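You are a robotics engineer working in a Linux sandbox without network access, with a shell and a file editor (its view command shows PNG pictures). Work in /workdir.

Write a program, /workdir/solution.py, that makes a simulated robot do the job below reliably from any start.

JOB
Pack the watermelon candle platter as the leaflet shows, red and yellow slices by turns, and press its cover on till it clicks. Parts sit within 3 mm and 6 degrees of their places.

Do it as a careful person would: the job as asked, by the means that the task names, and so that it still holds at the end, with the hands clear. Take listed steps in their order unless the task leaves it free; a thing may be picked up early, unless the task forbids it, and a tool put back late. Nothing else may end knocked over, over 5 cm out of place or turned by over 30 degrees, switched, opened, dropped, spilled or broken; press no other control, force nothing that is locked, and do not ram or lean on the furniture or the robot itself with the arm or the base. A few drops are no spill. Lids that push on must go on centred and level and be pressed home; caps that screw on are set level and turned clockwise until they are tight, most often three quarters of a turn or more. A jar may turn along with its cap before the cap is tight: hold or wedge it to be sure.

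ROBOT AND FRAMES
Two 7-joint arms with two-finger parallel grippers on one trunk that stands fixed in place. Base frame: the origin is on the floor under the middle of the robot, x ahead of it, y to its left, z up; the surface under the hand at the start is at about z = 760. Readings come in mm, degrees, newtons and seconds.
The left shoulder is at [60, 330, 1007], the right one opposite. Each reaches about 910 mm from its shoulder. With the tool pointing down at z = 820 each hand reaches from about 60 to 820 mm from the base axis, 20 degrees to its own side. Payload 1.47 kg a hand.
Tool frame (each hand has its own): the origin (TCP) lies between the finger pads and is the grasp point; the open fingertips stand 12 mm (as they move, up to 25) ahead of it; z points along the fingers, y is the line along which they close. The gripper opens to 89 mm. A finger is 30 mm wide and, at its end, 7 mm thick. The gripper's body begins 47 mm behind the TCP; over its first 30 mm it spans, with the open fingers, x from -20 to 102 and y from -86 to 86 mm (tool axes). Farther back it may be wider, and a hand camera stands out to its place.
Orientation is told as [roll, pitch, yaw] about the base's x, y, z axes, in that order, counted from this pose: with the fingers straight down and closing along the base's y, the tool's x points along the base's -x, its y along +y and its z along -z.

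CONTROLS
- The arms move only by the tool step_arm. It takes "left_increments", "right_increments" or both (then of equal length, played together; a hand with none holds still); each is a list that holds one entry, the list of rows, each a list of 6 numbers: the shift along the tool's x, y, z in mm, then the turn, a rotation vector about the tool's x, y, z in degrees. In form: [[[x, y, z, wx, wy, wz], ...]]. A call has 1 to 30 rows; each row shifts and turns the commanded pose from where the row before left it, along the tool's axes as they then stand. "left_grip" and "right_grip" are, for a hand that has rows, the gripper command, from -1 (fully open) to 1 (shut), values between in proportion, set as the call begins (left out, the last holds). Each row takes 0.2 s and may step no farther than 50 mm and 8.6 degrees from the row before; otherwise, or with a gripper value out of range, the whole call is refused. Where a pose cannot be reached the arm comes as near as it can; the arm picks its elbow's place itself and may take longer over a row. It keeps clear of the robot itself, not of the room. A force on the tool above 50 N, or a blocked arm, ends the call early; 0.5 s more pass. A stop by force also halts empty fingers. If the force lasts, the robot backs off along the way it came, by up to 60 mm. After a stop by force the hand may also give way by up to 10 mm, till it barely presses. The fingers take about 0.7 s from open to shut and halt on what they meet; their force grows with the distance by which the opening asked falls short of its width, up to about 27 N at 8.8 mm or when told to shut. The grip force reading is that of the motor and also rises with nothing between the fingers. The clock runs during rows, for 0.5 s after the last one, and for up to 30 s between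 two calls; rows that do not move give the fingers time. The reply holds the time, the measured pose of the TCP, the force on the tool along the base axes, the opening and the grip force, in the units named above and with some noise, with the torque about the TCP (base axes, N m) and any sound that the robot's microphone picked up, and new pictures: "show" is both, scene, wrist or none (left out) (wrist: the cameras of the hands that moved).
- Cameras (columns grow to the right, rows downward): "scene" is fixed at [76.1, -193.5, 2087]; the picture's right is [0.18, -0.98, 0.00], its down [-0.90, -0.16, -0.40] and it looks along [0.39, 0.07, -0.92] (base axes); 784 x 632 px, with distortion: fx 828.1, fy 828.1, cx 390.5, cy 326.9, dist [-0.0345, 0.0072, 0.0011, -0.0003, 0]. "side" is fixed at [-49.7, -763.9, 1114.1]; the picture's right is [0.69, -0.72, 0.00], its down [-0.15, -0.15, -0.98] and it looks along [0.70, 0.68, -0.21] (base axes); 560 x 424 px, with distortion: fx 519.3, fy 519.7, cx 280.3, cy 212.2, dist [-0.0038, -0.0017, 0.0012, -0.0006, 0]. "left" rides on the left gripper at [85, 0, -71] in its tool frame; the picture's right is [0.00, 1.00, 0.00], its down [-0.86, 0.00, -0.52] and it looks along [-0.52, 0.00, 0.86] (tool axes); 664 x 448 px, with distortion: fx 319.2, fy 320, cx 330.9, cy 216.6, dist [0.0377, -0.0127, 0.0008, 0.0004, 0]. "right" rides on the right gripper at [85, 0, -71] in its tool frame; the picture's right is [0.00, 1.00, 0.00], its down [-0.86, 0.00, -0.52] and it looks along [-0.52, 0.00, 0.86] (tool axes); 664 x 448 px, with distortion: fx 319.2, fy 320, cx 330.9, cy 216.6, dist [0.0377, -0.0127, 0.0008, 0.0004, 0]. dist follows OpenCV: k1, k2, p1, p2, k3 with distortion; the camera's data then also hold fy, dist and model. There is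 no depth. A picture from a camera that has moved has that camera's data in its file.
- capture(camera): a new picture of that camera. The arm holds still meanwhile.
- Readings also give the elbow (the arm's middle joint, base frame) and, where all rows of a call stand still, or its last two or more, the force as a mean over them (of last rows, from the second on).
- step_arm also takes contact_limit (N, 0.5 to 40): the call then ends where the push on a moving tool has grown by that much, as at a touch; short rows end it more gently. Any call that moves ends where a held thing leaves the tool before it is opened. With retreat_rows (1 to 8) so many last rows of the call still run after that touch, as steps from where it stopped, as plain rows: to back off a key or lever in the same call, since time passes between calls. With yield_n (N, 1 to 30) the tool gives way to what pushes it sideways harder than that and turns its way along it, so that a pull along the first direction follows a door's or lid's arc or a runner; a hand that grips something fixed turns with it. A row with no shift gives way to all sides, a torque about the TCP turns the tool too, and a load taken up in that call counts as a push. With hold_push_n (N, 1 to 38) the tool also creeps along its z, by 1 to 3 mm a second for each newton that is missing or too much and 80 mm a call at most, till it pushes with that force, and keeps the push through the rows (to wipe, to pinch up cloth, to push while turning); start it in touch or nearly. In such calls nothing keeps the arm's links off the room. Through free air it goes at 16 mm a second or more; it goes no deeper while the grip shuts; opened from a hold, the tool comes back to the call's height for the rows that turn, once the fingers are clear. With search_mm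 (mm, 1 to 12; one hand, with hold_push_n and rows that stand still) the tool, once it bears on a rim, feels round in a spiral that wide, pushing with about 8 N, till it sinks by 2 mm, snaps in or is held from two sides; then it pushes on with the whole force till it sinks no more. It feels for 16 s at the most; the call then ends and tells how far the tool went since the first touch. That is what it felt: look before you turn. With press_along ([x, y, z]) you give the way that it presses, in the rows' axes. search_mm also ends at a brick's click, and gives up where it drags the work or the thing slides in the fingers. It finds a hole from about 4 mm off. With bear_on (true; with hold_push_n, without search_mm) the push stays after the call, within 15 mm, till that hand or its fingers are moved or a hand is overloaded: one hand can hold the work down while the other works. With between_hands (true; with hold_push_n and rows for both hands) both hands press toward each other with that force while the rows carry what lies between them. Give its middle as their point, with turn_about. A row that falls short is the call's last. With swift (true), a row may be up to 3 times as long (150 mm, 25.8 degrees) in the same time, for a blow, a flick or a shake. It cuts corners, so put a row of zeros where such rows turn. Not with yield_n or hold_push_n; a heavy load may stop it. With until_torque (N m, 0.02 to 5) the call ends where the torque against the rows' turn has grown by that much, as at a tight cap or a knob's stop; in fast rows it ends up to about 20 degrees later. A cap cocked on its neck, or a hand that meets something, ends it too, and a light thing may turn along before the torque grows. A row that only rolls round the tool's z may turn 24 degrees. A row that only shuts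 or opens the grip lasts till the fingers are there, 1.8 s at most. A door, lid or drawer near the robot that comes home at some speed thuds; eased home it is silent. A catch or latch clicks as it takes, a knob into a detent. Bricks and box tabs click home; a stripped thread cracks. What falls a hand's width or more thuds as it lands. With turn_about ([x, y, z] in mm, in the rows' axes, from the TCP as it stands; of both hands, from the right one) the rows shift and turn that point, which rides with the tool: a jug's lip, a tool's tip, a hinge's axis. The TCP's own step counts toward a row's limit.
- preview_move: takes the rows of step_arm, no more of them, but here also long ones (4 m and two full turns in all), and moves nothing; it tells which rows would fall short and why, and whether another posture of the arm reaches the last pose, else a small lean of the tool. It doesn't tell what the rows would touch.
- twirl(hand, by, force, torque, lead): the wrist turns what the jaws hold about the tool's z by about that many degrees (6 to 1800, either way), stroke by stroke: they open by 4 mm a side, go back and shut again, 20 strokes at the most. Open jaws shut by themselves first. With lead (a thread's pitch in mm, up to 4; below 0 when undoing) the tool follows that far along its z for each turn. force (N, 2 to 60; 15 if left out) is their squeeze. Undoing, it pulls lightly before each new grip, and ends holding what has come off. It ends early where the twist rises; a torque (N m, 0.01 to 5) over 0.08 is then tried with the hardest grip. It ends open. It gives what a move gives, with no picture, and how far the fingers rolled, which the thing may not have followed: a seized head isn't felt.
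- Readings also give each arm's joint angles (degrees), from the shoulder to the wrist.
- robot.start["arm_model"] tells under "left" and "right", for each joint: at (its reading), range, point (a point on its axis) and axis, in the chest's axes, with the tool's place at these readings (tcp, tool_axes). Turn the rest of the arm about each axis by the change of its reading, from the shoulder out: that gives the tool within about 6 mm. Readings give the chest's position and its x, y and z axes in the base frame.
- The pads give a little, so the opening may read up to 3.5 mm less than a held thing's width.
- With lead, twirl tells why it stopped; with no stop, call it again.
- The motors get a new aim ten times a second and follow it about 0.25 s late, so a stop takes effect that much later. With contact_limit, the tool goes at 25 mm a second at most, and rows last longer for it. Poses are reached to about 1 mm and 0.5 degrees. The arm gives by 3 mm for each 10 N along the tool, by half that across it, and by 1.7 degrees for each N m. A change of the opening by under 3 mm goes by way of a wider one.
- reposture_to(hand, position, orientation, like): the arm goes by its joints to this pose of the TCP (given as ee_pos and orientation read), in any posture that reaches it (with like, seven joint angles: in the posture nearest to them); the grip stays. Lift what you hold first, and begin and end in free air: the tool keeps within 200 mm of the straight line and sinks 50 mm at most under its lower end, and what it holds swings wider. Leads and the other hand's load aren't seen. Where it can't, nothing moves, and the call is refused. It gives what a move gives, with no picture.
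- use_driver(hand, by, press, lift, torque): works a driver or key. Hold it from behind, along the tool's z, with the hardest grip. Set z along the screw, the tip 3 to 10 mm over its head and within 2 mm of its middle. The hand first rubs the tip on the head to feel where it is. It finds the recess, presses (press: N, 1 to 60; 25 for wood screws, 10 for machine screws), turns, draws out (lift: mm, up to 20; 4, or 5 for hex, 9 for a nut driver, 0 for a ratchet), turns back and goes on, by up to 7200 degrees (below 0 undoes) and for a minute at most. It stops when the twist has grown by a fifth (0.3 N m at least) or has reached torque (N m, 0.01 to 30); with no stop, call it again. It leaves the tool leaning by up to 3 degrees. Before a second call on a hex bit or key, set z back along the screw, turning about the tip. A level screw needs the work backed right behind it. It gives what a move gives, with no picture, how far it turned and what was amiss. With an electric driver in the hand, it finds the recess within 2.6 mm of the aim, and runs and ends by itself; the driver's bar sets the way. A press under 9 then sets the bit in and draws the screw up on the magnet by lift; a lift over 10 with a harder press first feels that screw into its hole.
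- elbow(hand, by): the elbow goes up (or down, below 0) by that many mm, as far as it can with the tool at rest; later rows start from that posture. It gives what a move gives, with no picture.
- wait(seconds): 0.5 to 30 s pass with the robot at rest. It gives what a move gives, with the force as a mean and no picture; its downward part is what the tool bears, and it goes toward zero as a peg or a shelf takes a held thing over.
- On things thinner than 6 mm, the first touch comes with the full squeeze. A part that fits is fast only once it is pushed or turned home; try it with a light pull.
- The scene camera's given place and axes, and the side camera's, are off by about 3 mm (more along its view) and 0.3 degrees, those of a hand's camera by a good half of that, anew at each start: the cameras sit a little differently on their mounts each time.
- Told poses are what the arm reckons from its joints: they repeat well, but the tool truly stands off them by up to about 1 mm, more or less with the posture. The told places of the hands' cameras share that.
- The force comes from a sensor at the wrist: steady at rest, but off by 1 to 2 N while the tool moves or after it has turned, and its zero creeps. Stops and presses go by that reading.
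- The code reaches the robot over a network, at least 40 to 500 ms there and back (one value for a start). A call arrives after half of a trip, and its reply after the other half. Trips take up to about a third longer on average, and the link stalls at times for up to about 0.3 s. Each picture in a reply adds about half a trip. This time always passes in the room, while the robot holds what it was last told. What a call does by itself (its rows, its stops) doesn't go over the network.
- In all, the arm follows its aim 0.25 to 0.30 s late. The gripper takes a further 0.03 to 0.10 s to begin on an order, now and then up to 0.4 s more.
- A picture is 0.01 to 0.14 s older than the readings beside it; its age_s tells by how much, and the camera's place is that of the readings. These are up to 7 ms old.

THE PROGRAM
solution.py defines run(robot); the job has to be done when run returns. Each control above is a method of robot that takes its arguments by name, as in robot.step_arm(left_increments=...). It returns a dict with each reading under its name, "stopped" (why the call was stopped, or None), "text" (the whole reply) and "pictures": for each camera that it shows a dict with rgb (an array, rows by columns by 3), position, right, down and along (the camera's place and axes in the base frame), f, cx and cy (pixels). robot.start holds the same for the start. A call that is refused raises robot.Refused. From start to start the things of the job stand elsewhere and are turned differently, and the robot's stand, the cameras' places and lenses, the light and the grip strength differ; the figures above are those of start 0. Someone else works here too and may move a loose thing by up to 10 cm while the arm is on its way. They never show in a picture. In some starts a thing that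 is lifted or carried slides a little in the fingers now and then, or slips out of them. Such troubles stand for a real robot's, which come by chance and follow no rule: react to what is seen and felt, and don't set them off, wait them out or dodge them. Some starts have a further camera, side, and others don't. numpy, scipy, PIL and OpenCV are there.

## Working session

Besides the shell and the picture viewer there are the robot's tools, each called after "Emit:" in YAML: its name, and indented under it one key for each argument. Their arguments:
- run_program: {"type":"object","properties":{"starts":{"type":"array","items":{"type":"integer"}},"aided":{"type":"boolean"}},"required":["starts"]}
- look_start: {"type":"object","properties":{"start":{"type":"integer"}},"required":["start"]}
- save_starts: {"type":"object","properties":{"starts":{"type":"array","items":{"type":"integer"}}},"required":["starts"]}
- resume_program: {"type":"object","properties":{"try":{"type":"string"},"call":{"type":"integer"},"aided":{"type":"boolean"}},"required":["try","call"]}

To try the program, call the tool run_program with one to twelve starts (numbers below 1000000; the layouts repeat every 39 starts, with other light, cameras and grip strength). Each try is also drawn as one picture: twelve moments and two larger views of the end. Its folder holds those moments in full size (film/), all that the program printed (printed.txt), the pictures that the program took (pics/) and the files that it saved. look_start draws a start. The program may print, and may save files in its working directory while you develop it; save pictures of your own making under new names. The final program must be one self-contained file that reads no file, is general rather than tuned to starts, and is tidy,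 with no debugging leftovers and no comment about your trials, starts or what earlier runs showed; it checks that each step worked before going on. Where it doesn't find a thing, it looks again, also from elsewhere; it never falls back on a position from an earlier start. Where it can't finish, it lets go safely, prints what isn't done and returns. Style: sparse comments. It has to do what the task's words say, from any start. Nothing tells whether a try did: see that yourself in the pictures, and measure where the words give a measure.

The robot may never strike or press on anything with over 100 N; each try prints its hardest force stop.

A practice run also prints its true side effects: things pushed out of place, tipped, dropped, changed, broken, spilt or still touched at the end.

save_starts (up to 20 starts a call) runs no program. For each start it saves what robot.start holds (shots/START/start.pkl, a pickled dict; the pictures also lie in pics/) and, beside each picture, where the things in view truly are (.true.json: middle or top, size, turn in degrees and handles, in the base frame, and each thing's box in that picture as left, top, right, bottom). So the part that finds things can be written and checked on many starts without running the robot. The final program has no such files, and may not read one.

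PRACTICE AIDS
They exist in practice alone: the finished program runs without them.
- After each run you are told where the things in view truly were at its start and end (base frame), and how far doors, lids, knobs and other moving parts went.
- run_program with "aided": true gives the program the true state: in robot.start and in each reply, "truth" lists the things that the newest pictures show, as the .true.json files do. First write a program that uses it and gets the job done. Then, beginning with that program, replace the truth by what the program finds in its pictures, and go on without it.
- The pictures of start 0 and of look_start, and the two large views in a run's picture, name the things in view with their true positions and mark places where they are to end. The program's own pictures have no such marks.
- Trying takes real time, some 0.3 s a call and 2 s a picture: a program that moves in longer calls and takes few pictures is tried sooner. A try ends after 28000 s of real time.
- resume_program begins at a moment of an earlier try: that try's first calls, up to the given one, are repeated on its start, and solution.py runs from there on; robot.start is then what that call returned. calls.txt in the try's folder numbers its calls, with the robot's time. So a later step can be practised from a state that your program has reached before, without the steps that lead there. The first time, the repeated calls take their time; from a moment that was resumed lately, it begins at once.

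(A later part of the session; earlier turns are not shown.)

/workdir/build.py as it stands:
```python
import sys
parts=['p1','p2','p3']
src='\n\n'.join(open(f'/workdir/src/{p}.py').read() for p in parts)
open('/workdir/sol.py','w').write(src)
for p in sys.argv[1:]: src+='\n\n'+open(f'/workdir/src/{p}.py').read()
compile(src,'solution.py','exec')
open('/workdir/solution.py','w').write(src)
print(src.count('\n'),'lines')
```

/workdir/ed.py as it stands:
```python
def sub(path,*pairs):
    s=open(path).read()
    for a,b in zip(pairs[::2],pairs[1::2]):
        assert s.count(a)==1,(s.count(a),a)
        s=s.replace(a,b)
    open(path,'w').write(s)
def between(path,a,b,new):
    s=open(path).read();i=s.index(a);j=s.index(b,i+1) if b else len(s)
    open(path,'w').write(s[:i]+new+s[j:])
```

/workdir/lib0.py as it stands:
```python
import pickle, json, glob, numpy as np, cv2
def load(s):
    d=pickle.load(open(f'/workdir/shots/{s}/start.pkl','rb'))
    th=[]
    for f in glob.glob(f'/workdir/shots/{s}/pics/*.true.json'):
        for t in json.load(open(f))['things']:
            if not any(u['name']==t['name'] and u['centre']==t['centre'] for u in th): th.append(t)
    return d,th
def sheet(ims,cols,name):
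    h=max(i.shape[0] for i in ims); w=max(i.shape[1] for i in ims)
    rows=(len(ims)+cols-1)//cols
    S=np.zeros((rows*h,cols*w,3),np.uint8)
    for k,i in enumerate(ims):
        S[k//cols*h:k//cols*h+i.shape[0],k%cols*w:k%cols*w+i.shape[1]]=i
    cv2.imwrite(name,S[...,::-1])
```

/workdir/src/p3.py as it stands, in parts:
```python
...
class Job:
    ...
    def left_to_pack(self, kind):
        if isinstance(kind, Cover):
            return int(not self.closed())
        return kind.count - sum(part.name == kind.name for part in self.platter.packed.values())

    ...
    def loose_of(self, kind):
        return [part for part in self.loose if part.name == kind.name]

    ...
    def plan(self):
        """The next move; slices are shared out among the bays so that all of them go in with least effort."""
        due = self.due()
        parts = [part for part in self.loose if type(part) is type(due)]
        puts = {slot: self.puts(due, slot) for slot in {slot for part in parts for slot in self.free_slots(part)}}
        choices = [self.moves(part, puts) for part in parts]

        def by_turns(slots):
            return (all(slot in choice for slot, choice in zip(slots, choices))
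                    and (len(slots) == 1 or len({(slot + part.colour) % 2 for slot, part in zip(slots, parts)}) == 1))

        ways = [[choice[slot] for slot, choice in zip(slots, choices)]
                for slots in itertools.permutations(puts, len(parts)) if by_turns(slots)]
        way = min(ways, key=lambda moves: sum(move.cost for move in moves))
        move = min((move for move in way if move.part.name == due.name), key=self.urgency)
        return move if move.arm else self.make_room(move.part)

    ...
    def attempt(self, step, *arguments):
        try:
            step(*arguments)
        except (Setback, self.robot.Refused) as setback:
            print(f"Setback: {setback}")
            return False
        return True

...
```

```bash
cd /workdir && export OMP_NUM_THREADS=1 OPENBLAS_NUM_THREADS=1 && cat > e1.py <<'E'
from ed import *
sub('src/p3.py',
'''        parts = [part for part in self.loose if type(part) is type(due)]
''','''        parts = [part for kind in self.kinds if type(kind) is type(due)
                 for part in sorted(self.loose_of(kind), key=lambda part: -part.score)[:self.left_to_pack(kind)]]
''',
'''        except (Setback, self.robot.Refused) as setback:''','''        except (Setback, ValueError, self.robot.Refused) as setback:''')
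E
python3 e1.py && python3 build.py dev && python3 tp.py '[0,35]'; ./lg 14_172 150 166 150 '^   (packed)' | grep -v '^  #.*w 88' | cut -c1-150;  ./lg 14_178 150 160 150 '^   (packed)' | grep -v '^  #.*w 88' | cut -c1-150
```

```text
1576 lines
0  rR0:1.2 rR0:1.2 rL15:2.3 yR0:1.1 yL0:1.5 yL30:3.5 wR0:1.0 cR0:1.1 1.0s
35  rL0:1.2 rL0:1.5 rL0:1.2 yR0:1.0 yL0:1.0 yL0:1.1 wR0:0.9 cR0:1.0 0.9s
LOOK 44 (#150) 0.3s pla [557.   11.9 760.5] y-27.8 t0.0 s0.91
   loose cov [ 563.  -200.3  857.6] y-0.0 t0.0 s0.83
  #151 step r n6 [562.4, -200.4, 893.1] [-0.1, 0.1, 179.8] F [0.1, 0.1, -0.1] w 41.4 q [-9. 54. 21.] t 319.3 
LOOK 45 (#151) 1.2s pla [557.   11.9 760.5] y-27.8 t0.0 s0.00
   loose cov [ 563.  -200.4  857.8] y-0.0 t0.0 s0.80
  #152 step r n6 [562.5, -200.9, 868.9] [-0.1, 0.0, 179.8] F [-0.2, 0.3, 0.2] w 41.4 q [-11.  51.  22.] t 322.7 
  #153 step r n2 [563.5, -200.1, 864.7] [-0.1, 0.1, 179.8] F [0.2, -0.4, 0.4] w 41.4 q [-11.  50.  23.] t 323.9 
  #154 step r n1 [563.4, -200.4, 864.8] [-0.1, 0.1, -179.7] F [-0.1, -0.8, 1.2] w 27.7 q [-11.  50.  22.] t 325.1 
  #155 step r n4 [563.2, -200.8, 886.8] [-0.1, 0.1, -179.7] F [0.0, -0.3, -1.7] w 27.7 q [-10.  54.  21.] t 326.7 
INSERT
  #157 step r n13 [561.4, -101.5, 939.2] [-0.1, -0.4, -164.8] F [-0.3, 1.9, -0.8] w 17.5 q [-13.  64.  18.] t 329.2 ['stopped in row 8 (right hand): t
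SETBACK the cover slipped out of the fingers
FREE_HANDS
  #158 step r n1 [561.4, -103.8, 940.4] [0.0, -0.3, -165.0] F [0.4, -0.1, 0.1] w 23.6 q [-13.  65.  18.] t 330.6 
  #159 step r n4 [561.0, -103.7, 970.0] [0.0, -0.3, -165.0] F [0.3, 0.0, 0.0] w 23.6 q [-12.  69.  17.] t 332.2 
SURVEY
LOOK 46 (#163) 0.3s pla [557.   11.9 760.5] y-27.8 t0.0 s0.77
   loose cov [ 564.1 -209.7  847.9] y0.0 t0.8 s1.00
PLAN cov [ 564.1 -209.7  847.9] y0.0 t0.8 s1.00 right lean 0 open 41.7 slot cover cost 1.1
LOOK 47 (#165) 1.4s pla [557.   11.9 760.5] y-27.8 t0.0 s0.89
   loose cov [ 560.9 -204.1  857.7] y-0.0 t0.0 s0.73
  #166 step r n5 [561.4, -204.1, 893.0] [0.0, 0.2, 179.9] F [0.2, -0.1, 0.1] w 41.4 q [-8. 54. 20.] t 345.7 
LOOK 48 (#166) 0.3s pla [557.   11.9 760.5] y-27.8 t0.0 s0.00
   loose cov [ 560.8 -204.2  857.4] y0.0 t0.0 s0.81
  #150 step r n2 [561.5, -357.4, 864.1] [0.1, -0.1, 179.9] F [0.2, 0.1, 0.0] w 41.6 q [-4. 49. -0.] t 292.0 
  #151 step r n1 [561.4, -357.4, 864.2] [0.1, -0.1, 179.9] F [-0.2, 0.2, 1.0] w 27.6 q [-4. 49. -0.] t 293.1 
  #152 step r n4 [561.0, -357.7, 886.6] [0.1, 0.0, 179.9] F [0.2, 0.3, 0.0] w 17.6 q [-3. 52. -1.] t 294.7 
SETBACK the cover slipped out of the fingers
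FREE_HANDS
  #153 step r n1 [560.9, -357.7, 886.3] [0.1, 0.0, 179.9] F [0.2, 0.0, 0.1] w 23.6 q [-3. 52. -1.] t 295.9 
  #154 step r n4 [560.9, -357.6, 916.5] [0.1, 0.0, 179.9] F [0.4, -0.2, -0.1] w 23.6 q [-3. 56. -1.] t 297.4 
SURVEY
LOOK 44 (#158) 0.3s pla [535.8 -98.6 760.4] y18.4 t0.0 s0.74
   loose cov [ 562.3 -357.4  855.8] y0.0 t0.3 s1.00
PLAN cov [ 562.3 -357.4  855.8] y0.0 t0.3 s1.00 right lean 0 open 41.7 slot cover cost 0.9
LOOK 45 (#160) 1.2s pla [535.8 -98.6 760.4] y18.4 t0.0 s0.00
   loose cov [ 560.5 -356.9  857.3] y0.0 t0.0 s0.79
```

Emit:
run_program:
  starts: [191,1000,2001,3002,4003,5004,6005,7006,8007,9008,10009,11010]

```text
start 191: the program ran to its end; ended at 242 s after 141 calls; force stops 0; side effects: none; picture: runs/016_start191/film.png
truly, at the start (base frame, mm): round gift platter middle [557.0, -47.0, 772.0], turned -78.0 degrees; round white candle middle [353.0, -178.0, 787.0], turned -12.0 degrees; red slice candle middle [391.0, 223.0, 785.0], turned -21.0 degrees; yellow slice candle middle [360.0, -33.0, 776.0], turned -115.0 degrees; red slice candle middle [570.0, 148.0, 785.0], turned 169.0 degrees; yellow slice candle middle [502.0, 237.0, 785.0], turned 92.0 degrees; red slice candle middle [491.0, 174.0, 785.0], turned 78.0 degrees; yellow slice candle middle [586.0, 231.0, 785.0], turned 84.0 degrees; clear platter cover middle [549.0, -293.0, 813.0], turned 149.0 degrees; slice candle board middle [498.0, 191.0, 764.0], turned -94.0 degrees; platter cover board middle [495.0, -340.0, 764.0], turned -90.0 degrees; craft stick middle [670.0, 385.0, 761.0], turned -92.0 degrees; craft stick middle [683.0, 374.0, 761.0], turned -92.0 degrees
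truly, at the end (base frame, mm): round gift platter middle [557.0, -47.0, 772.0], turned -78.0 degrees; round white candle middle [557.0, -47.0, 801.0], turned -1.0 degrees; red slice candle middle [601.0, -62.0, 790.0], turned -19.0 degrees; yellow slice candle middle [567.0, -93.0, 790.0], turned -78.0 degrees; red slice candle middle [522.0, -79.0, 790.0], turned -138.0 degrees; yellow slice candle middle [592.0, -16.0, 790.0], turned 42.0 degrees; red slice candle middle [547.0, -1.0, 790.0], turned 102.0 degrees; yellow slice candle middle [512.0, -33.0, 790.0], turned 161.0 degrees; clear platter cover middle [557.0, -47.0, 819.0], turned -169.0 degrees; kitchen scale tare button middle [364.0, 675.0, 779.0], slid to -0.0 (shut 0.0, open 2.0); sponge middle [425.0, -730.0, 776.0]; kitchen scale middle [450.0, 730.0, 769.0], turned -90.0 degrees; platter cover board middle [495.0, -340.0, 764.0], turned -90.0 degrees
truly, parts that move: kitchen scale tare button slides from 0 (shut) to 2 (open) mm: -0 at the start, -0 to -0 on the way, -0 at the end
The platter is packed and its cover has clicked on.

start 1000: the program ran to its end; ended at 254 s after 141 calls; force stops 0; side effects: none; picture: runs/016_start1000/film.png
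truly, at the start (base frame, mm): round gift platter middle [634.0, -19.0, 772.0], turned -85.0 degrees; round white candle middle [489.0, -181.0, 796.0], turned -83.0 degrees; red slice candle middle [485.0, 313.0, 783.0], turned 49.0 degrees; yellow slice candle middle [481.0, 116.0, 785.0], turned -106.0 degrees; red slice candle middle [703.0, 157.0, 785.0], turned -156.0 degrees; yellow slice candle middle [577.0, 250.0, 785.0], turned 96.0 degrees; red slice candle middle [608.0, 139.0, 785.0], turned 126.0 degrees; yellow slice candle middle [714.0, 304.0, 783.0], turned 140.0 degrees; clear platter cover middle [652.0, -243.0, 813.0], turned -92.0 degrees; platter cover board middle [612.0, -242.0, 764.0], turned -92.0 degrees; slice candle board middle [577.0, 203.0, 764.0], turned -90.0 degrees
truly, at the end (base frame, mm): round gift platter middle [634.0, -19.0, 772.0], turned -85.0 degrees; round white candle middle [635.0, -19.0, 801.0], turned -79.0 degrees; red slice candle middle [672.0, 8.0, 790.0], turned 33.0 degrees; yellow slice candle middle [676.0, -38.0, 790.0], turned -25.0 degrees; red slice candle middle [639.0, -65.0, 790.0], turned -85.0 degrees; yellow slice candle middle [596.0, -45.0, 790.0], turned -146.0 degrees; red slice candle middle [592.0, 2.0, 790.0], turned 155.0 degrees; yellow slice candle middle [631.0, 27.0, 790.0], turned 94.0 degrees; clear platter cover middle [634.0, -19.0, 819.0], turned -57.0 degrees; kitchen scale tare button middle [464.0, 725.0, 779.0], slid to -0.0 (shut 0.0, open 2.0); sponge middle [525.0, -680.0, 776.0]; kitchen scale middle [550.0, 780.0, 769.0], turned -90.0 degrees
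truly, parts that move: kitchen scale tare button slides from 0 (shut) to 2 (open) mm: -0 at the start, -0 to -0 on the way, -0 at the end
The platter is packed and its cover has clicked on.

start 2001: the program ran to its end; ended at 257 s after 141 calls; force stops 0; side effects: none; picture: runs/016_start2001/film.png
truly, at the start (base frame, mm): round gift platter middle [560.0, 63.0, 772.0], turned 71.0 degrees; round white candle middle [424.0, -138.0, 796.0], turned 22.0 degrees; red slice candle middle [442.0, 349.0, 785.0], turned 86.0 degrees; yellow slice candle middle [419.0, 234.0, 785.0], turned -154.0 degrees; red slice candle middle [667.0, 277.0, 784.0], turned -69.0 degrees; yellow slice candle middle [484.0, 434.0, 780.0], turned -27.0 degrees; red slice candle middle [521.0, 253.0, 785.0], turned -7.0 degrees; yellow slice candle middle [655.0, 404.0, 785.0], turned -120.0 degrees; clear platter cover middle [594.0, -177.0, 813.0], turned -87.0 degrees; slice candle board middle [530.0, 307.0, 764.0], turned -86.0 degrees; platter cover board middle [554.0, -179.0, 764.0], turned -87.0 degrees
truly, at the end (base frame, mm): round gift platter middle [560.0, 63.0, 772.0], turned 71.0 degrees; round white candle middle [560.0, 62.0, 801.0], turned 33.0 degrees; red slice candle middle [606.0, 72.0, 790.0], turned 11.0 degrees; yellow slice candle middle [576.0, 107.0, 790.0], turned 71.0 degrees; red slice candle middle [545.0, 19.0, 790.0], turned -109.0 degrees; yellow slice candle middle [591.0, 28.0, 790.0], turned -48.0 degrees; red slice candle middle [529.0, 98.0, 790.0], turned 132.0 degrees; yellow slice candle middle [515.0, 54.0, 790.0], turned -168.0 degrees; clear platter cover middle [560.0, 63.0, 819.0], turned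 -76.0 degrees; sponge middle [475.0, -580.0, 776.0]; slice candle board middle [530.0, 307.0, 764.0], turned -86.0 degrees; kitchen scale tare button middle [414.0, 825.0, 779.0], slid to -0.0 (shut 0.0, open 2.0)
truly, parts that move: kitchen scale tare button slides from 0 (shut) to 2 (open) mm: -0 at the start, -0 to -0 on the way, -0 at the end
The platter is packed and its cover has clicked on.

start 3002: the program ran to its end; ended at 315 s after 165 calls; force stops 0; side effects: none; picture: runs/016_start3002/film.png
truly, at the start (base frame, mm): round gift platter middle [682.0, 64.0, 772.0], turned -89.0 degrees; round white candle middle [510.0, -178.0, 796.0], turned 110.0 degrees; red slice candle middle [511.0, 347.0, 782.0], turned 169.0 degrees; yellow slice candle middle [511.0, 256.0, 783.0], turned -58.0 degrees; red slice candle middle [750.0, 271.0, 785.0], turned 24.0 degrees; yellow slice candle middle [662.0, 440.0, 780.0], turned -131.0 degrees; red slice candle middle [650.0, 267.0, 785.0], turned -79.0 degrees; yellow slice candle middle [753.0, 387.0, 785.0], turned -167.0 degrees; clear platter cover middle [684.0, -153.0, 813.0], turned -51.0 degrees; slice candle board middle [651.0, 314.0, 764.0], turned -91.0 degrees; platter cover board middle [619.0, -175.0, 764.0], turned -90.0 degrees
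truly, at the end (base frame, mm): round gift platter middle [682.0, 64.0, 772.0], turned -89.0 degrees; round white candle middle [682.0, 65.0, 801.0], turned 142.0 degrees; red slice candle middle [684.0, 18.0, 790.0], turned -89.0 degrees; yellow slice candle middle [723.0, 42.0, 790.0], turned -29.0 degrees; red slice candle middle [723.0, 87.0, 790.0], turned 31.0 degrees; yellow slice candle middle [642.0, 41.0, 790.0], turned -149.0 degrees; red slice candle middle [642.0, 87.0, 790.0], turned 151.0 degrees; yellow slice candle middle [682.0, 110.0, 790.0], turned 90.0 degrees; clear platter cover middle [682.0, 64.0, 819.0], turned 40.0 degrees; sponge middle [575.0, -580.0, 776.0]
The platter is packed and its cover has clicked on.

start 4003: the program ran to its end; ended at 292 s after 164 calls; force stops 0; side effects: none; picture: runs/016_start4003/film.png
truly, at the start (base frame, mm): round gift platter middle [634.0, -19.0, 772.0], turned -85.0 degrees; round white candle middle [489.0, -181.0, 796.0], turned -83.0 degrees; red slice candle middle [485.0, 313.0, 783.0], turned 49.0 degrees; yellow slice candle middle [481.0, 116.0, 785.0], turned -106.0 degrees; red slice candle middle [703.0, 157.0, 785.0], turned -156.0 degrees; yellow slice candle middle [577.0, 250.0, 785.0], turned 96.0 degrees; red slice candle middle [608.0, 139.0, 785.0], turned 126.0 degrees; yellow slice candle middle [714.0, 304.0, 783.0], turned 140.0 degrees; clear platter cover middle [652.0, -243.0, 813.0], turned -92.0 degrees; platter cover board middle [612.0, -242.0, 764.0], turned -92.0 degrees; slice candle board middle [577.0, 203.0, 764.0], turned -90.0 degrees
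truly, at the end (base frame, mm): round gift platter middle [634.0, -19.0, 772.0], turned -85.0 degrees; round white candle middle [635.0, -20.0, 801.0], turned -78.0 degrees; red slice candle middle [631.0, 27.0, 790.0], turned 95.0 degrees; yellow slice candle middle [639.0, -65.0, 790.0], turned -85.0 degrees; red slice candle middle [596.0, -46.0, 790.0], turned -145.0 degrees; yellow slice candle middle [592.0, 0.0, 790.0], turned 155.0 degrees; red slice candle middle [677.0, -39.0, 790.0], turned -25.0 degrees; yellow slice candle middle [673.0, 7.0, 790.0], turned 34.0 degrees; clear platter cover middle [634.0, -19.0, 819.0], turned -57.0 degrees; kitchen scale tare button middle [464.0, 725.0, 779.0], slid to -0.0 (shut 0.0, open 2.0); sponge middle [525.0, -680.0, 776.0]; kitchen scale middle [550.0, 780.0, 769.0], turned -90.0 degrees
truly, parts that move: kitchen scale tare button slides from 0 (shut) to 2 (open) mm: -0 at the start, -0 to -0 on the way, -0 at the end
The platter is packed and its cover has clicked on.

start 5004: the program ran to its end; ended at 298 s after 141 calls; force stops 0; side effects: none; picture: runs/016_start5004/film.png
truly, at the start (base frame, mm): round gift platter middle [560.0, 63.0, 772.0], turned 71.0 degrees; round white candle middle [424.0, -138.0, 796.0], turned 22.0 degrees; red slice candle middle [442.0, 349.0, 785.0], turned 86.0 degrees; yellow slice candle middle [419.0, 234.0, 785.0], turned -154.0 degrees; red slice candle middle [667.0, 277.0, 784.0], turned -69.0 degrees; yellow slice candle middle [485.0, 433.0, 780.0], turned -27.0 degrees; red slice candle middle [521.0, 253.0, 785.0], turned -7.0 degrees; yellow slice candle middle [655.0, 404.0, 785.0], turned -120.0 degrees; clear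 platter cover middle [594.0, -177.0, 813.0], turned -87.0 degrees; platter cover board middle [554.0, -179.0, 764.0], turned -87.0 degrees; slice candle board middle [530.0, 307.0, 764.0], turned -86.0 degrees; platter leaflet middle [868.0, -96.0, 893.0], turned -92.0 degrees; spoon rest middle [725.0, -370.0, 774.0], turned -6.0 degrees
truly, at the end (base frame, mm): round gift platter middle [560.0, 63.0, 772.0], turned 71.0 degrees; round white candle middle [561.0, 63.0, 801.0], turned 33.0 degrees; red slice candle middle [606.0, 72.0, 790.0], turned 11.0 degrees; yellow slice candle middle [575.0, 107.0, 790.0], turned 71.0 degrees; red slice candle middle [546.0, 19.0, 790.0], turned -109.0 degrees; yellow slice candle middle [592.0, 28.0, 790.0], turned -48.0 degrees; red slice candle middle [529.0, 98.0, 790.0], turned 131.0 degrees; yellow slice candle middle [515.0, 54.0, 790.0], turned -169.0 degrees; clear platter cover middle [560.0, 63.0, 819.0], turned -77.0 degrees; sponge middle [475.0, -580.0, 776.0]; candle snuffer middle [507.0, -720.0, 775.0], turned 174.0 degrees; slice candle board middle [530.0, 307.0, 764.0], turned -86.0 degrees; kitchen scale tare button middle [414.0, 825.0, 779.0], slid to -0.0 (shut 0.0, open 2.0)
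truly, parts that move: kitchen scale tare button slides from 0 (shut) to 2 (open) mm: -0 at the start, -0 to -0 on the way, -0 at the end
The platter is packed and its cover has clicked on.

start 6005: the program ran to its end; ended at 327 s after 161 calls; force stops 0; side effects: none; picture: runs/016_start6005/film.png
truly, at the start (base frame, mm): round gift platter middle [682.0, 64.0, 772.0], turned -89.0 degrees; round white candle middle [510.0, -178.0, 796.0], turned 110.0 degrees; red slice candle middle [511.0, 347.0, 782.0], turned 169.0 degrees; yellow slice candle middle [511.0, 256.0, 783.0], turned -58.0 degrees; red slice candle middle [750.0, 271.0, 785.0], turned 24.0 degrees; yellow slice candle middle [662.0, 440.0, 780.0], turned -131.0 degrees; red slice candle middle [650.0, 267.0, 785.0], turned -79.0 degrees; yellow slice candle middle [753.0, 387.0, 785.0], turned -167.0 degrees; clear platter cover middle [684.0, -153.0, 813.0], turned -51.0 degrees; slice candle board middle [651.0, 314.0, 764.0], turned -91.0 degrees; platter cover board middle [619.0, -175.0, 764.0], turned -90.0 degrees
truly, at the end (base frame, mm): round gift platter middle [682.0, 64.0, 772.0], turned -89.0 degrees; round white candle middle [682.0, 64.0, 801.0], turned 141.0 degrees; red slice candle middle [684.0, 18.0, 790.0], turned -89.0 degrees; yellow slice candle middle [724.0, 42.0, 790.0], turned -29.0 degrees; red slice candle middle [723.0, 88.0, 790.0], turned 32.0 degrees; yellow slice candle middle [643.0, 40.0, 790.0], turned -149.0 degrees; red slice candle middle [642.0, 87.0, 790.0], turned 151.0 degrees; yellow slice candle middle [682.0, 110.0, 790.0], turned 91.0 degrees; clear platter cover middle [682.0, 64.0, 819.0], turned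 10.0 degrees; sponge middle [575.0, -580.0, 776.0]; candle snuffer middle [607.0, -720.0, 775.0], turned 174.0 degrees; kitchen scale tare button middle [514.0, 825.0, 779.0], slid to -0.0 (shut 0.0, open 2.0)
truly, parts that move: kitchen scale tare button slides from 0 (shut) to 2 (open) mm: -0 at the start, -0 to -0 on the way, -0 at the end
The platter is packed and its cover has clicked on.

start 7006: the program ran to its end; ended at 401 s after 191 calls; force stops 0; side effects: none; picture: runs/016_start7006/film.png
truly, at the start (base frame, mm): round gift platter middle [634.0, -19.0, 772.0], turned -85.0 degrees; round white candle middle [489.0, -181.0, 796.0], turned -83.0 degrees; red slice candle middle [485.0, 313.0, 783.0], turned 49.0 degrees; yellow slice candle middle [481.0, 116.0, 785.0], turned -106.0 degrees; red slice candle middle [703.0, 157.0, 785.0], turned -156.0 degrees; yellow slice candle middle [577.0, 250.0, 785.0], turned 96.0 degrees; red slice candle middle [608.0, 139.0, 785.0], turned 126.0 degrees; yellow slice candle middle [714.0, 304.0, 783.0], turned 140.0 degrees; clear platter cover middle [652.0, -243.0, 813.0], turned -92.0 degrees; slice candle board middle [577.0, 203.0, 764.0], turned -90.0 degrees; platter cover board middle [612.0, -242.0, 764.0], turned -92.0 degrees
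truly, at the end (base frame, mm): round gift platter middle [634.0, -19.0, 772.0], turned -85.0 degrees; round white candle middle [634.0, -20.0, 801.0], turned -81.0 degrees; red slice candle middle [673.0, 8.0, 790.0], turned 35.0 degrees; yellow slice candle middle [677.0, -38.0, 790.0], turned -24.0 degrees; red slice candle middle [639.0, -66.0, 790.0], turned -84.0 degrees; yellow slice candle middle [597.0, -46.0, 790.0], turned -146.0 degrees; red slice candle middle [592.0, 0.0, 790.0], turned 154.0 degrees; yellow slice candle middle [631.0, 28.0, 790.0], turned 94.0 degrees; clear platter cover middle [634.0, -19.0, 819.0], turned -56.0 degrees; kitchen scale tare button middle [464.0, 725.0, 779.0], slid to -0.0 (shut 0.0, open 2.0); sponge middle [525.0, -680.0, 776.0]; kitchen scale middle [550.0, 780.0, 769.0], turned -90.0 degrees
truly, parts that move: kitchen scale tare button slides from 0 (shut) to 2 (open) mm: -0 at the start, -0 to -0 on the way, -0 at the end
Setback: the yellow slice has shifted too far in the fingers
Setback: the yellow slice has shifted too far in the fingers
The platter is packed and its cover has clicked on.

start 8007: the program ran to its end; ended at 302 s after 157 calls; force stops 0; side effects: none; picture: runs/016_start8007/film.png
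truly, at the start (base frame, mm): round gift platter middle [560.0, 63.0, 772.0], turned 71.0 degrees; round white candle middle [424.0, -138.0, 796.0], turned 22.0 degrees; red slice candle middle [442.0, 349.0, 785.0], turned 86.0 degrees; yellow slice candle middle [419.0, 234.0, 785.0], turned -154.0 degrees; red slice candle middle [667.0, 277.0, 784.0], turned -69.0 degrees; yellow slice candle middle [484.0, 434.0, 780.0], turned -27.0 degrees; red slice candle middle [521.0, 253.0, 785.0], turned -7.0 degrees; yellow slice candle middle [655.0, 404.0, 785.0], turned -120.0 degrees; clear platter cover middle [594.0, -177.0, 813.0], turned -87.0 degrees; slice candle board middle [530.0, 307.0, 764.0], turned -86.0 degrees; platter cover board middle [554.0, -179.0, 764.0], turned -87.0 degrees
truly, at the end (base frame, mm): round gift platter middle [560.0, 63.0, 772.0], turned 71.0 degrees; round white candle middle [560.0, 63.0, 801.0], turned 32.0 degrees; red slice candle middle [606.0, 73.0, 790.0], turned 11.0 degrees; yellow slice candle middle [576.0, 107.0, 790.0], turned 70.0 degrees; red slice candle middle [546.0, 19.0, 790.0], turned -108.0 degrees; yellow slice candle middle [591.0, 28.0, 790.0], turned -49.0 degrees; red slice candle middle [530.0, 99.0, 790.0], turned 131.0 degrees; yellow slice candle middle [515.0, 54.0, 790.0], turned -169.0 degrees; clear platter cover middle [560.0, 63.0, 819.0], turned -77.0 degrees; sponge middle [475.0, -580.0, 776.0]; slice candle board middle [530.0, 307.0, 764.0], turned -86.0 degrees
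truly, parts that move: kitchen scale tare button slides from 0 (shut) to 2 (open) mm: -0 at the start, -0 to -0 on the way, -0 at the end
Setback: the yellow slice slipped out of the fingers
The platter is packed and its cover has clicked on.

start 9008: the program ran to its end; ended at 291 s after 161 calls; force stops 0; side effects: none; picture: runs/016_start9008/film.png
truly, at the start (base frame, mm): round gift platter middle [682.0, 64.0, 772.0], turned -89.0 degrees; round white candle middle [510.0, -178.0, 796.0], turned 110.0 degrees; red slice candle middle [511.0, 347.0, 782.0], turned 169.0 degrees; yellow slice candle middle [511.0, 256.0, 783.0], turned -58.0 degrees; red slice candle middle [750.0, 271.0, 785.0], turned 24.0 degrees; yellow slice candle middle [662.0, 440.0, 780.0], turned -131.0 degrees; red slice candle middle [650.0, 267.0, 785.0], turned -79.0 degrees; yellow slice candle middle [753.0, 387.0, 785.0], turned -167.0 degrees; clear platter cover middle [684.0, -153.0, 813.0], turned -51.0 degrees; platter cover board middle [619.0, -175.0, 764.0], turned -90.0 degrees; kitchen scale tare button middle [514.0, 825.0, 779.0], slid to -0.0 (shut 0.0, open 2.0)
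truly, at the end (base frame, mm): round gift platter middle [682.0, 64.0, 772.0], turned -89.0 degrees; round white candle middle [682.0, 64.0, 801.0], turned 111.0 degrees; red slice candle middle [684.0, 17.0, 790.0], turned -89.0 degrees; yellow slice candle middle [723.0, 42.0, 790.0], turned -29.0 degrees; red slice candle middle [723.0, 88.0, 790.0], turned 32.0 degrees; yellow slice candle middle [643.0, 40.0, 790.0], turned -149.0 degrees; red slice candle middle [642.0, 86.0, 790.0], turned 152.0 degrees; yellow slice candle middle [682.0, 111.0, 790.0], turned 90.0 degrees; clear platter cover middle [682.0, 64.0, 819.0], turned -50.0 degrees; sponge middle [575.0, -580.0, 776.0]; candle snuffer middle [607.0, -720.0, 775.0], turned 174.0 degrees; kitchen scale tare button middle [514.0, 825.0, 779.0], slid to -0.0 (shut 0.0, open 2.0)
truly, parts that move: kitchen scale tare button slides from 0 (shut) to 2 (open) mm: -0 at the start, -0 to -0 on the way, -0 at the end
The platter is packed and its cover has clicked on.

start 10009: the program ran to its end; ended at 322 s after 182 calls; force stops 0; side effects: none; picture: runs/016_start10009/film.png
truly, at the start (base frame, mm): round gift platter middle [634.0, -19.0, 772.0], turned -85.0 degrees; round white candle middle [489.0, -181.0, 796.0], turned -83.0 degrees; red slice candle middle [485.0, 313.0, 783.0], turned 49.0 degrees; yellow slice candle middle [481.0, 116.0, 785.0], turned -106.0 degrees; red slice candle middle [703.0, 157.0, 785.0], turned -156.0 degrees; yellow slice candle middle [577.0, 250.0, 785.0], turned 96.0 degrees; red slice candle middle [608.0, 139.0, 785.0], turned 126.0 degrees; yellow slice candle middle [714.0, 304.0, 783.0], turned 140.0 degrees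; clear platter cover middle [652.0, -243.0, 813.0], turned -92.0 degrees; slice candle board middle [577.0, 203.0, 764.0], turned -90.0 degrees; platter cover board middle [612.0, -242.0, 764.0], turned -92.0 degrees
truly, at the end (base frame, mm): round gift platter middle [634.0, -19.0, 772.0], turned -85.0 degrees; round white candle middle [634.0, -20.0, 801.0], turned -82.0 degrees; red slice candle middle [631.0, 28.0, 790.0], turned 94.0 degrees; yellow slice candle middle [639.0, -65.0, 790.0], turned -85.0 degrees; red slice candle middle [596.0, -46.0, 790.0], turned -145.0 degrees; yellow slice candle middle [673.0, 8.0, 790.0], turned 35.0 degrees; red slice candle middle [677.0, -39.0, 790.0], turned -24.0 degrees; yellow slice candle middle [592.0, 1.0, 790.0], turned 155.0 degrees; clear platter cover middle [634.0, -19.0, 819.0], turned -57.0 degrees; kitchen scale tare button middle [464.0, 725.0, 779.0], slid to -0.0 (shut 0.0, open 2.0); sponge middle [525.0, -680.0, 776.0]; kitchen scale middle [550.0, 780.0, 769.0], turned -90.0 degrees
truly, parts that move: kitchen scale tare button slides from 0 (shut) to 2 (open) mm: -0 at the start, -0 to -0 on the way, -0 at the end
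Setback: the yellow slice has shifted too far in the fingers
The platter is packed and its cover has clicked on.

start 11010: the program ran to its end; ended at 266 s after 144 calls; force stops 0; side effects: none; picture: runs/016_start11010/film.png
truly, at the start (base frame, mm): round gift platter middle [560.0, 63.0, 772.0], turned 71.0 degrees; round white candle middle [424.0, -138.0, 796.0], turned 22.0 degrees; red slice candle middle [442.0, 349.0, 785.0], turned 86.0 degrees; yellow slice candle middle [419.0, 234.0, 785.0], turned -154.0 degrees; red slice candle middle [667.0, 277.0, 784.0], turned -69.0 degrees; yellow slice candle middle [485.0, 433.0, 780.0], turned -27.0 degrees; red slice candle middle [521.0, 253.0, 785.0], turned -7.0 degrees; yellow slice candle middle [655.0, 404.0, 785.0], turned -120.0 degrees; clear platter cover middle [594.0, -177.0, 813.0], turned -87.0 degrees; slice candle board middle [530.0, 307.0, 764.0], turned -86.0 degrees; platter cover board middle [554.0, -179.0, 764.0], turned -87.0 degrees
truly, at the end (base frame, mm): round gift platter middle [560.0, 63.0, 772.0], turned 71.0 degrees; round white candle middle [561.0, 62.0, 801.0], turned 33.0 degrees; red slice candle middle [606.0, 72.0, 790.0], turned 11.0 degrees; yellow slice candle middle [576.0, 107.0, 790.0], turned 71.0 degrees; red slice candle middle [545.0, 19.0, 790.0], turned -108.0 degrees; yellow slice candle middle [516.0, 54.0, 790.0], turned -169.0 degrees; red slice candle middle [530.0, 99.0, 790.0], turned 132.0 degrees; yellow slice candle middle [592.0, 28.0, 790.0], turned -49.0 degrees; clear platter cover middle [560.0, 63.0, 819.0], turned -77.0 degrees; sponge middle [475.0, -580.0, 776.0]; slice candle board middle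 [530.0, 307.0, 764.0], turned -86.0 degrees; kitchen scale tare button middle [414.0, 825.0, 779.0], slid to -0.0 (shut 0.0, open 2.0)
truly, parts that move: kitchen scale tare button slides from 0 (shut) to 2 (open) mm: -0 at the start, -0 to -0 on the way, -0 at the end
The platter is packed and its cover has clicked on.
```

```bash
cd /workdir && ./sm 16 | grep -v '^==' | sed 's/ {[^}]*}/ ~/g' | cut -c1-260; python3 build.py && cmp sol.py solution.py && awk 'length>120' solution.py | wc -l; grep -nE 'print\(|open\(|pickle|truth|import ' solution.py; grep -nE '^\s*#' solution.py; python3 -c "
print([(s,s%39) for s in [200,301,402,503,604,705,806,907,1008,1109,1210,1324]])"
```

```text
 S rL0>1(t9) rL0>3 rL0>5 rL0>5 yL0>4 t yL30>2(t25) yR0>0 ~ wR0>w cR0>c <snap>
 S rL0>2(t11) t rL0>4 rL0>N t rR0>0 yR0>5 ~ [#81 L23 the yellow slice has shifted too far in the fingers] t S yL0>1 yR0>5 yL30>3(t25) yL42>3(t28) ~ wR0>w ~ ~ cR0>c <snap>
 S rL0>2 rL0>0 rL0>2 t rL0>4(t15) t yL0>1 yL0>5 yL0>3(t11) t wR0>w cR0>c <snap>
 S rL0>0 rL0>4 rL0>4 t rL0>2 t yL0>1 yL0>3 t yR0>5 wR0>w t cR0>c <snap>
 S rL0>0 t rL0>2 rL0>2 rL0>4(t15) yL0>1 yL0>3 yL0>5(t11) wR0>w ~ t cR0>c <snap>
 S rL0>3 rL0>1 rL15>5(t18) yL0>2 yL0>4(t12) t yL30>N(t20) t yR30>0 wL0>w wR155>N(t170) wL0>w ~ cR25>c <snap>
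 S rL0>2(t9) rL0>4 rL0>4 t rL0>N rL0>N t rR0>0 yR0>5 yL0>3 yL30>1(t26) wR0>w cR0>c <snap>
 S rL0>0 t rL0>2 rL0>2 t rL0>4(t14) yL0>1 t yL0>3 t yL0>5(t11) wR0>w cR0>c <snap>
 S rL0>3 rL0>3 rL0>3 rL15>1 rL15>5(t19) yL0>2 t yL0>4(t12) yL30>N(t20) t yR30>0 t wL0>w cR25>c <snap>
 S rL0>1(t10) pv#13 pv#15 ~ t rL0>3 ~ rL0>5(t8) rL0>5 yL0>4 yL30>2(t26) t t yR0>0 t ~ [#112 L33 the yellow slice has shifted too far in the fingers] t S yR0>0 ~ [#130 L38 the yellow slice has shifted too far in the fingers] t S yR0>0 wR0>w ~ ~ cR0>c <snap>
 S rL0>2 rL0>0 t rL0>2 t rL0>4(t14) t yL0>1 [#65 L19 the yellow slice slipped out of the fingers] S yL0>5(t10) t yL0>1 t yL0>3 t wR0>w t cR0>c <snap>
 S rL0>3(t8) rL0>3 rL0>1 rL15>5(t17) yL0>2 yL0>4(t12) yL30>N(t20) t yR42>0 wL0>w wL0>w cR25>c <snap>
1496 lines
0
5:import itertools
6:from collections import namedtuple
7:from contextlib import suppress
8:from functools import partial
10:import cv2
11:import numpy as np
12:from scipy.spatial.transform import Rotation
1477:            print(f"Setback: {setback}")
1492:        print("Not done: " + ", ".join(undone) if undone else "The platter is packed and its cover has clicked on.")
29:# Geometry
180:# Outlines: one row per edge point, holding place, tangent, direction to the coloured side, colour
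358:        # From close by, the two edges of a face seen almost edge-on are easily taken for each other.
374:        # Red slices sit a little far out, which leaves room for a finger between their tips.
590:            # Of the six turns that look alike, the one nearest to the last is the likeliest.
596:# Seeing
832:# Moving
951:        # The motors get the commanded pose rounded, so a reading only corrects the aim in part.
1031:# The job
1051:    # What is known
1083:    # Looking
1210:    # Planning
1303:    # Handling
1393:        # Between two others a slice goes down a little far out, where the gap is wider.
[(200, 5), (301, 28), (402, 12), (503, 35), (604, 19), (705, 3), (806, 26), (907, 10), (1008, 33), (1109, 17), (1210, 1), (1324, 37)]
```

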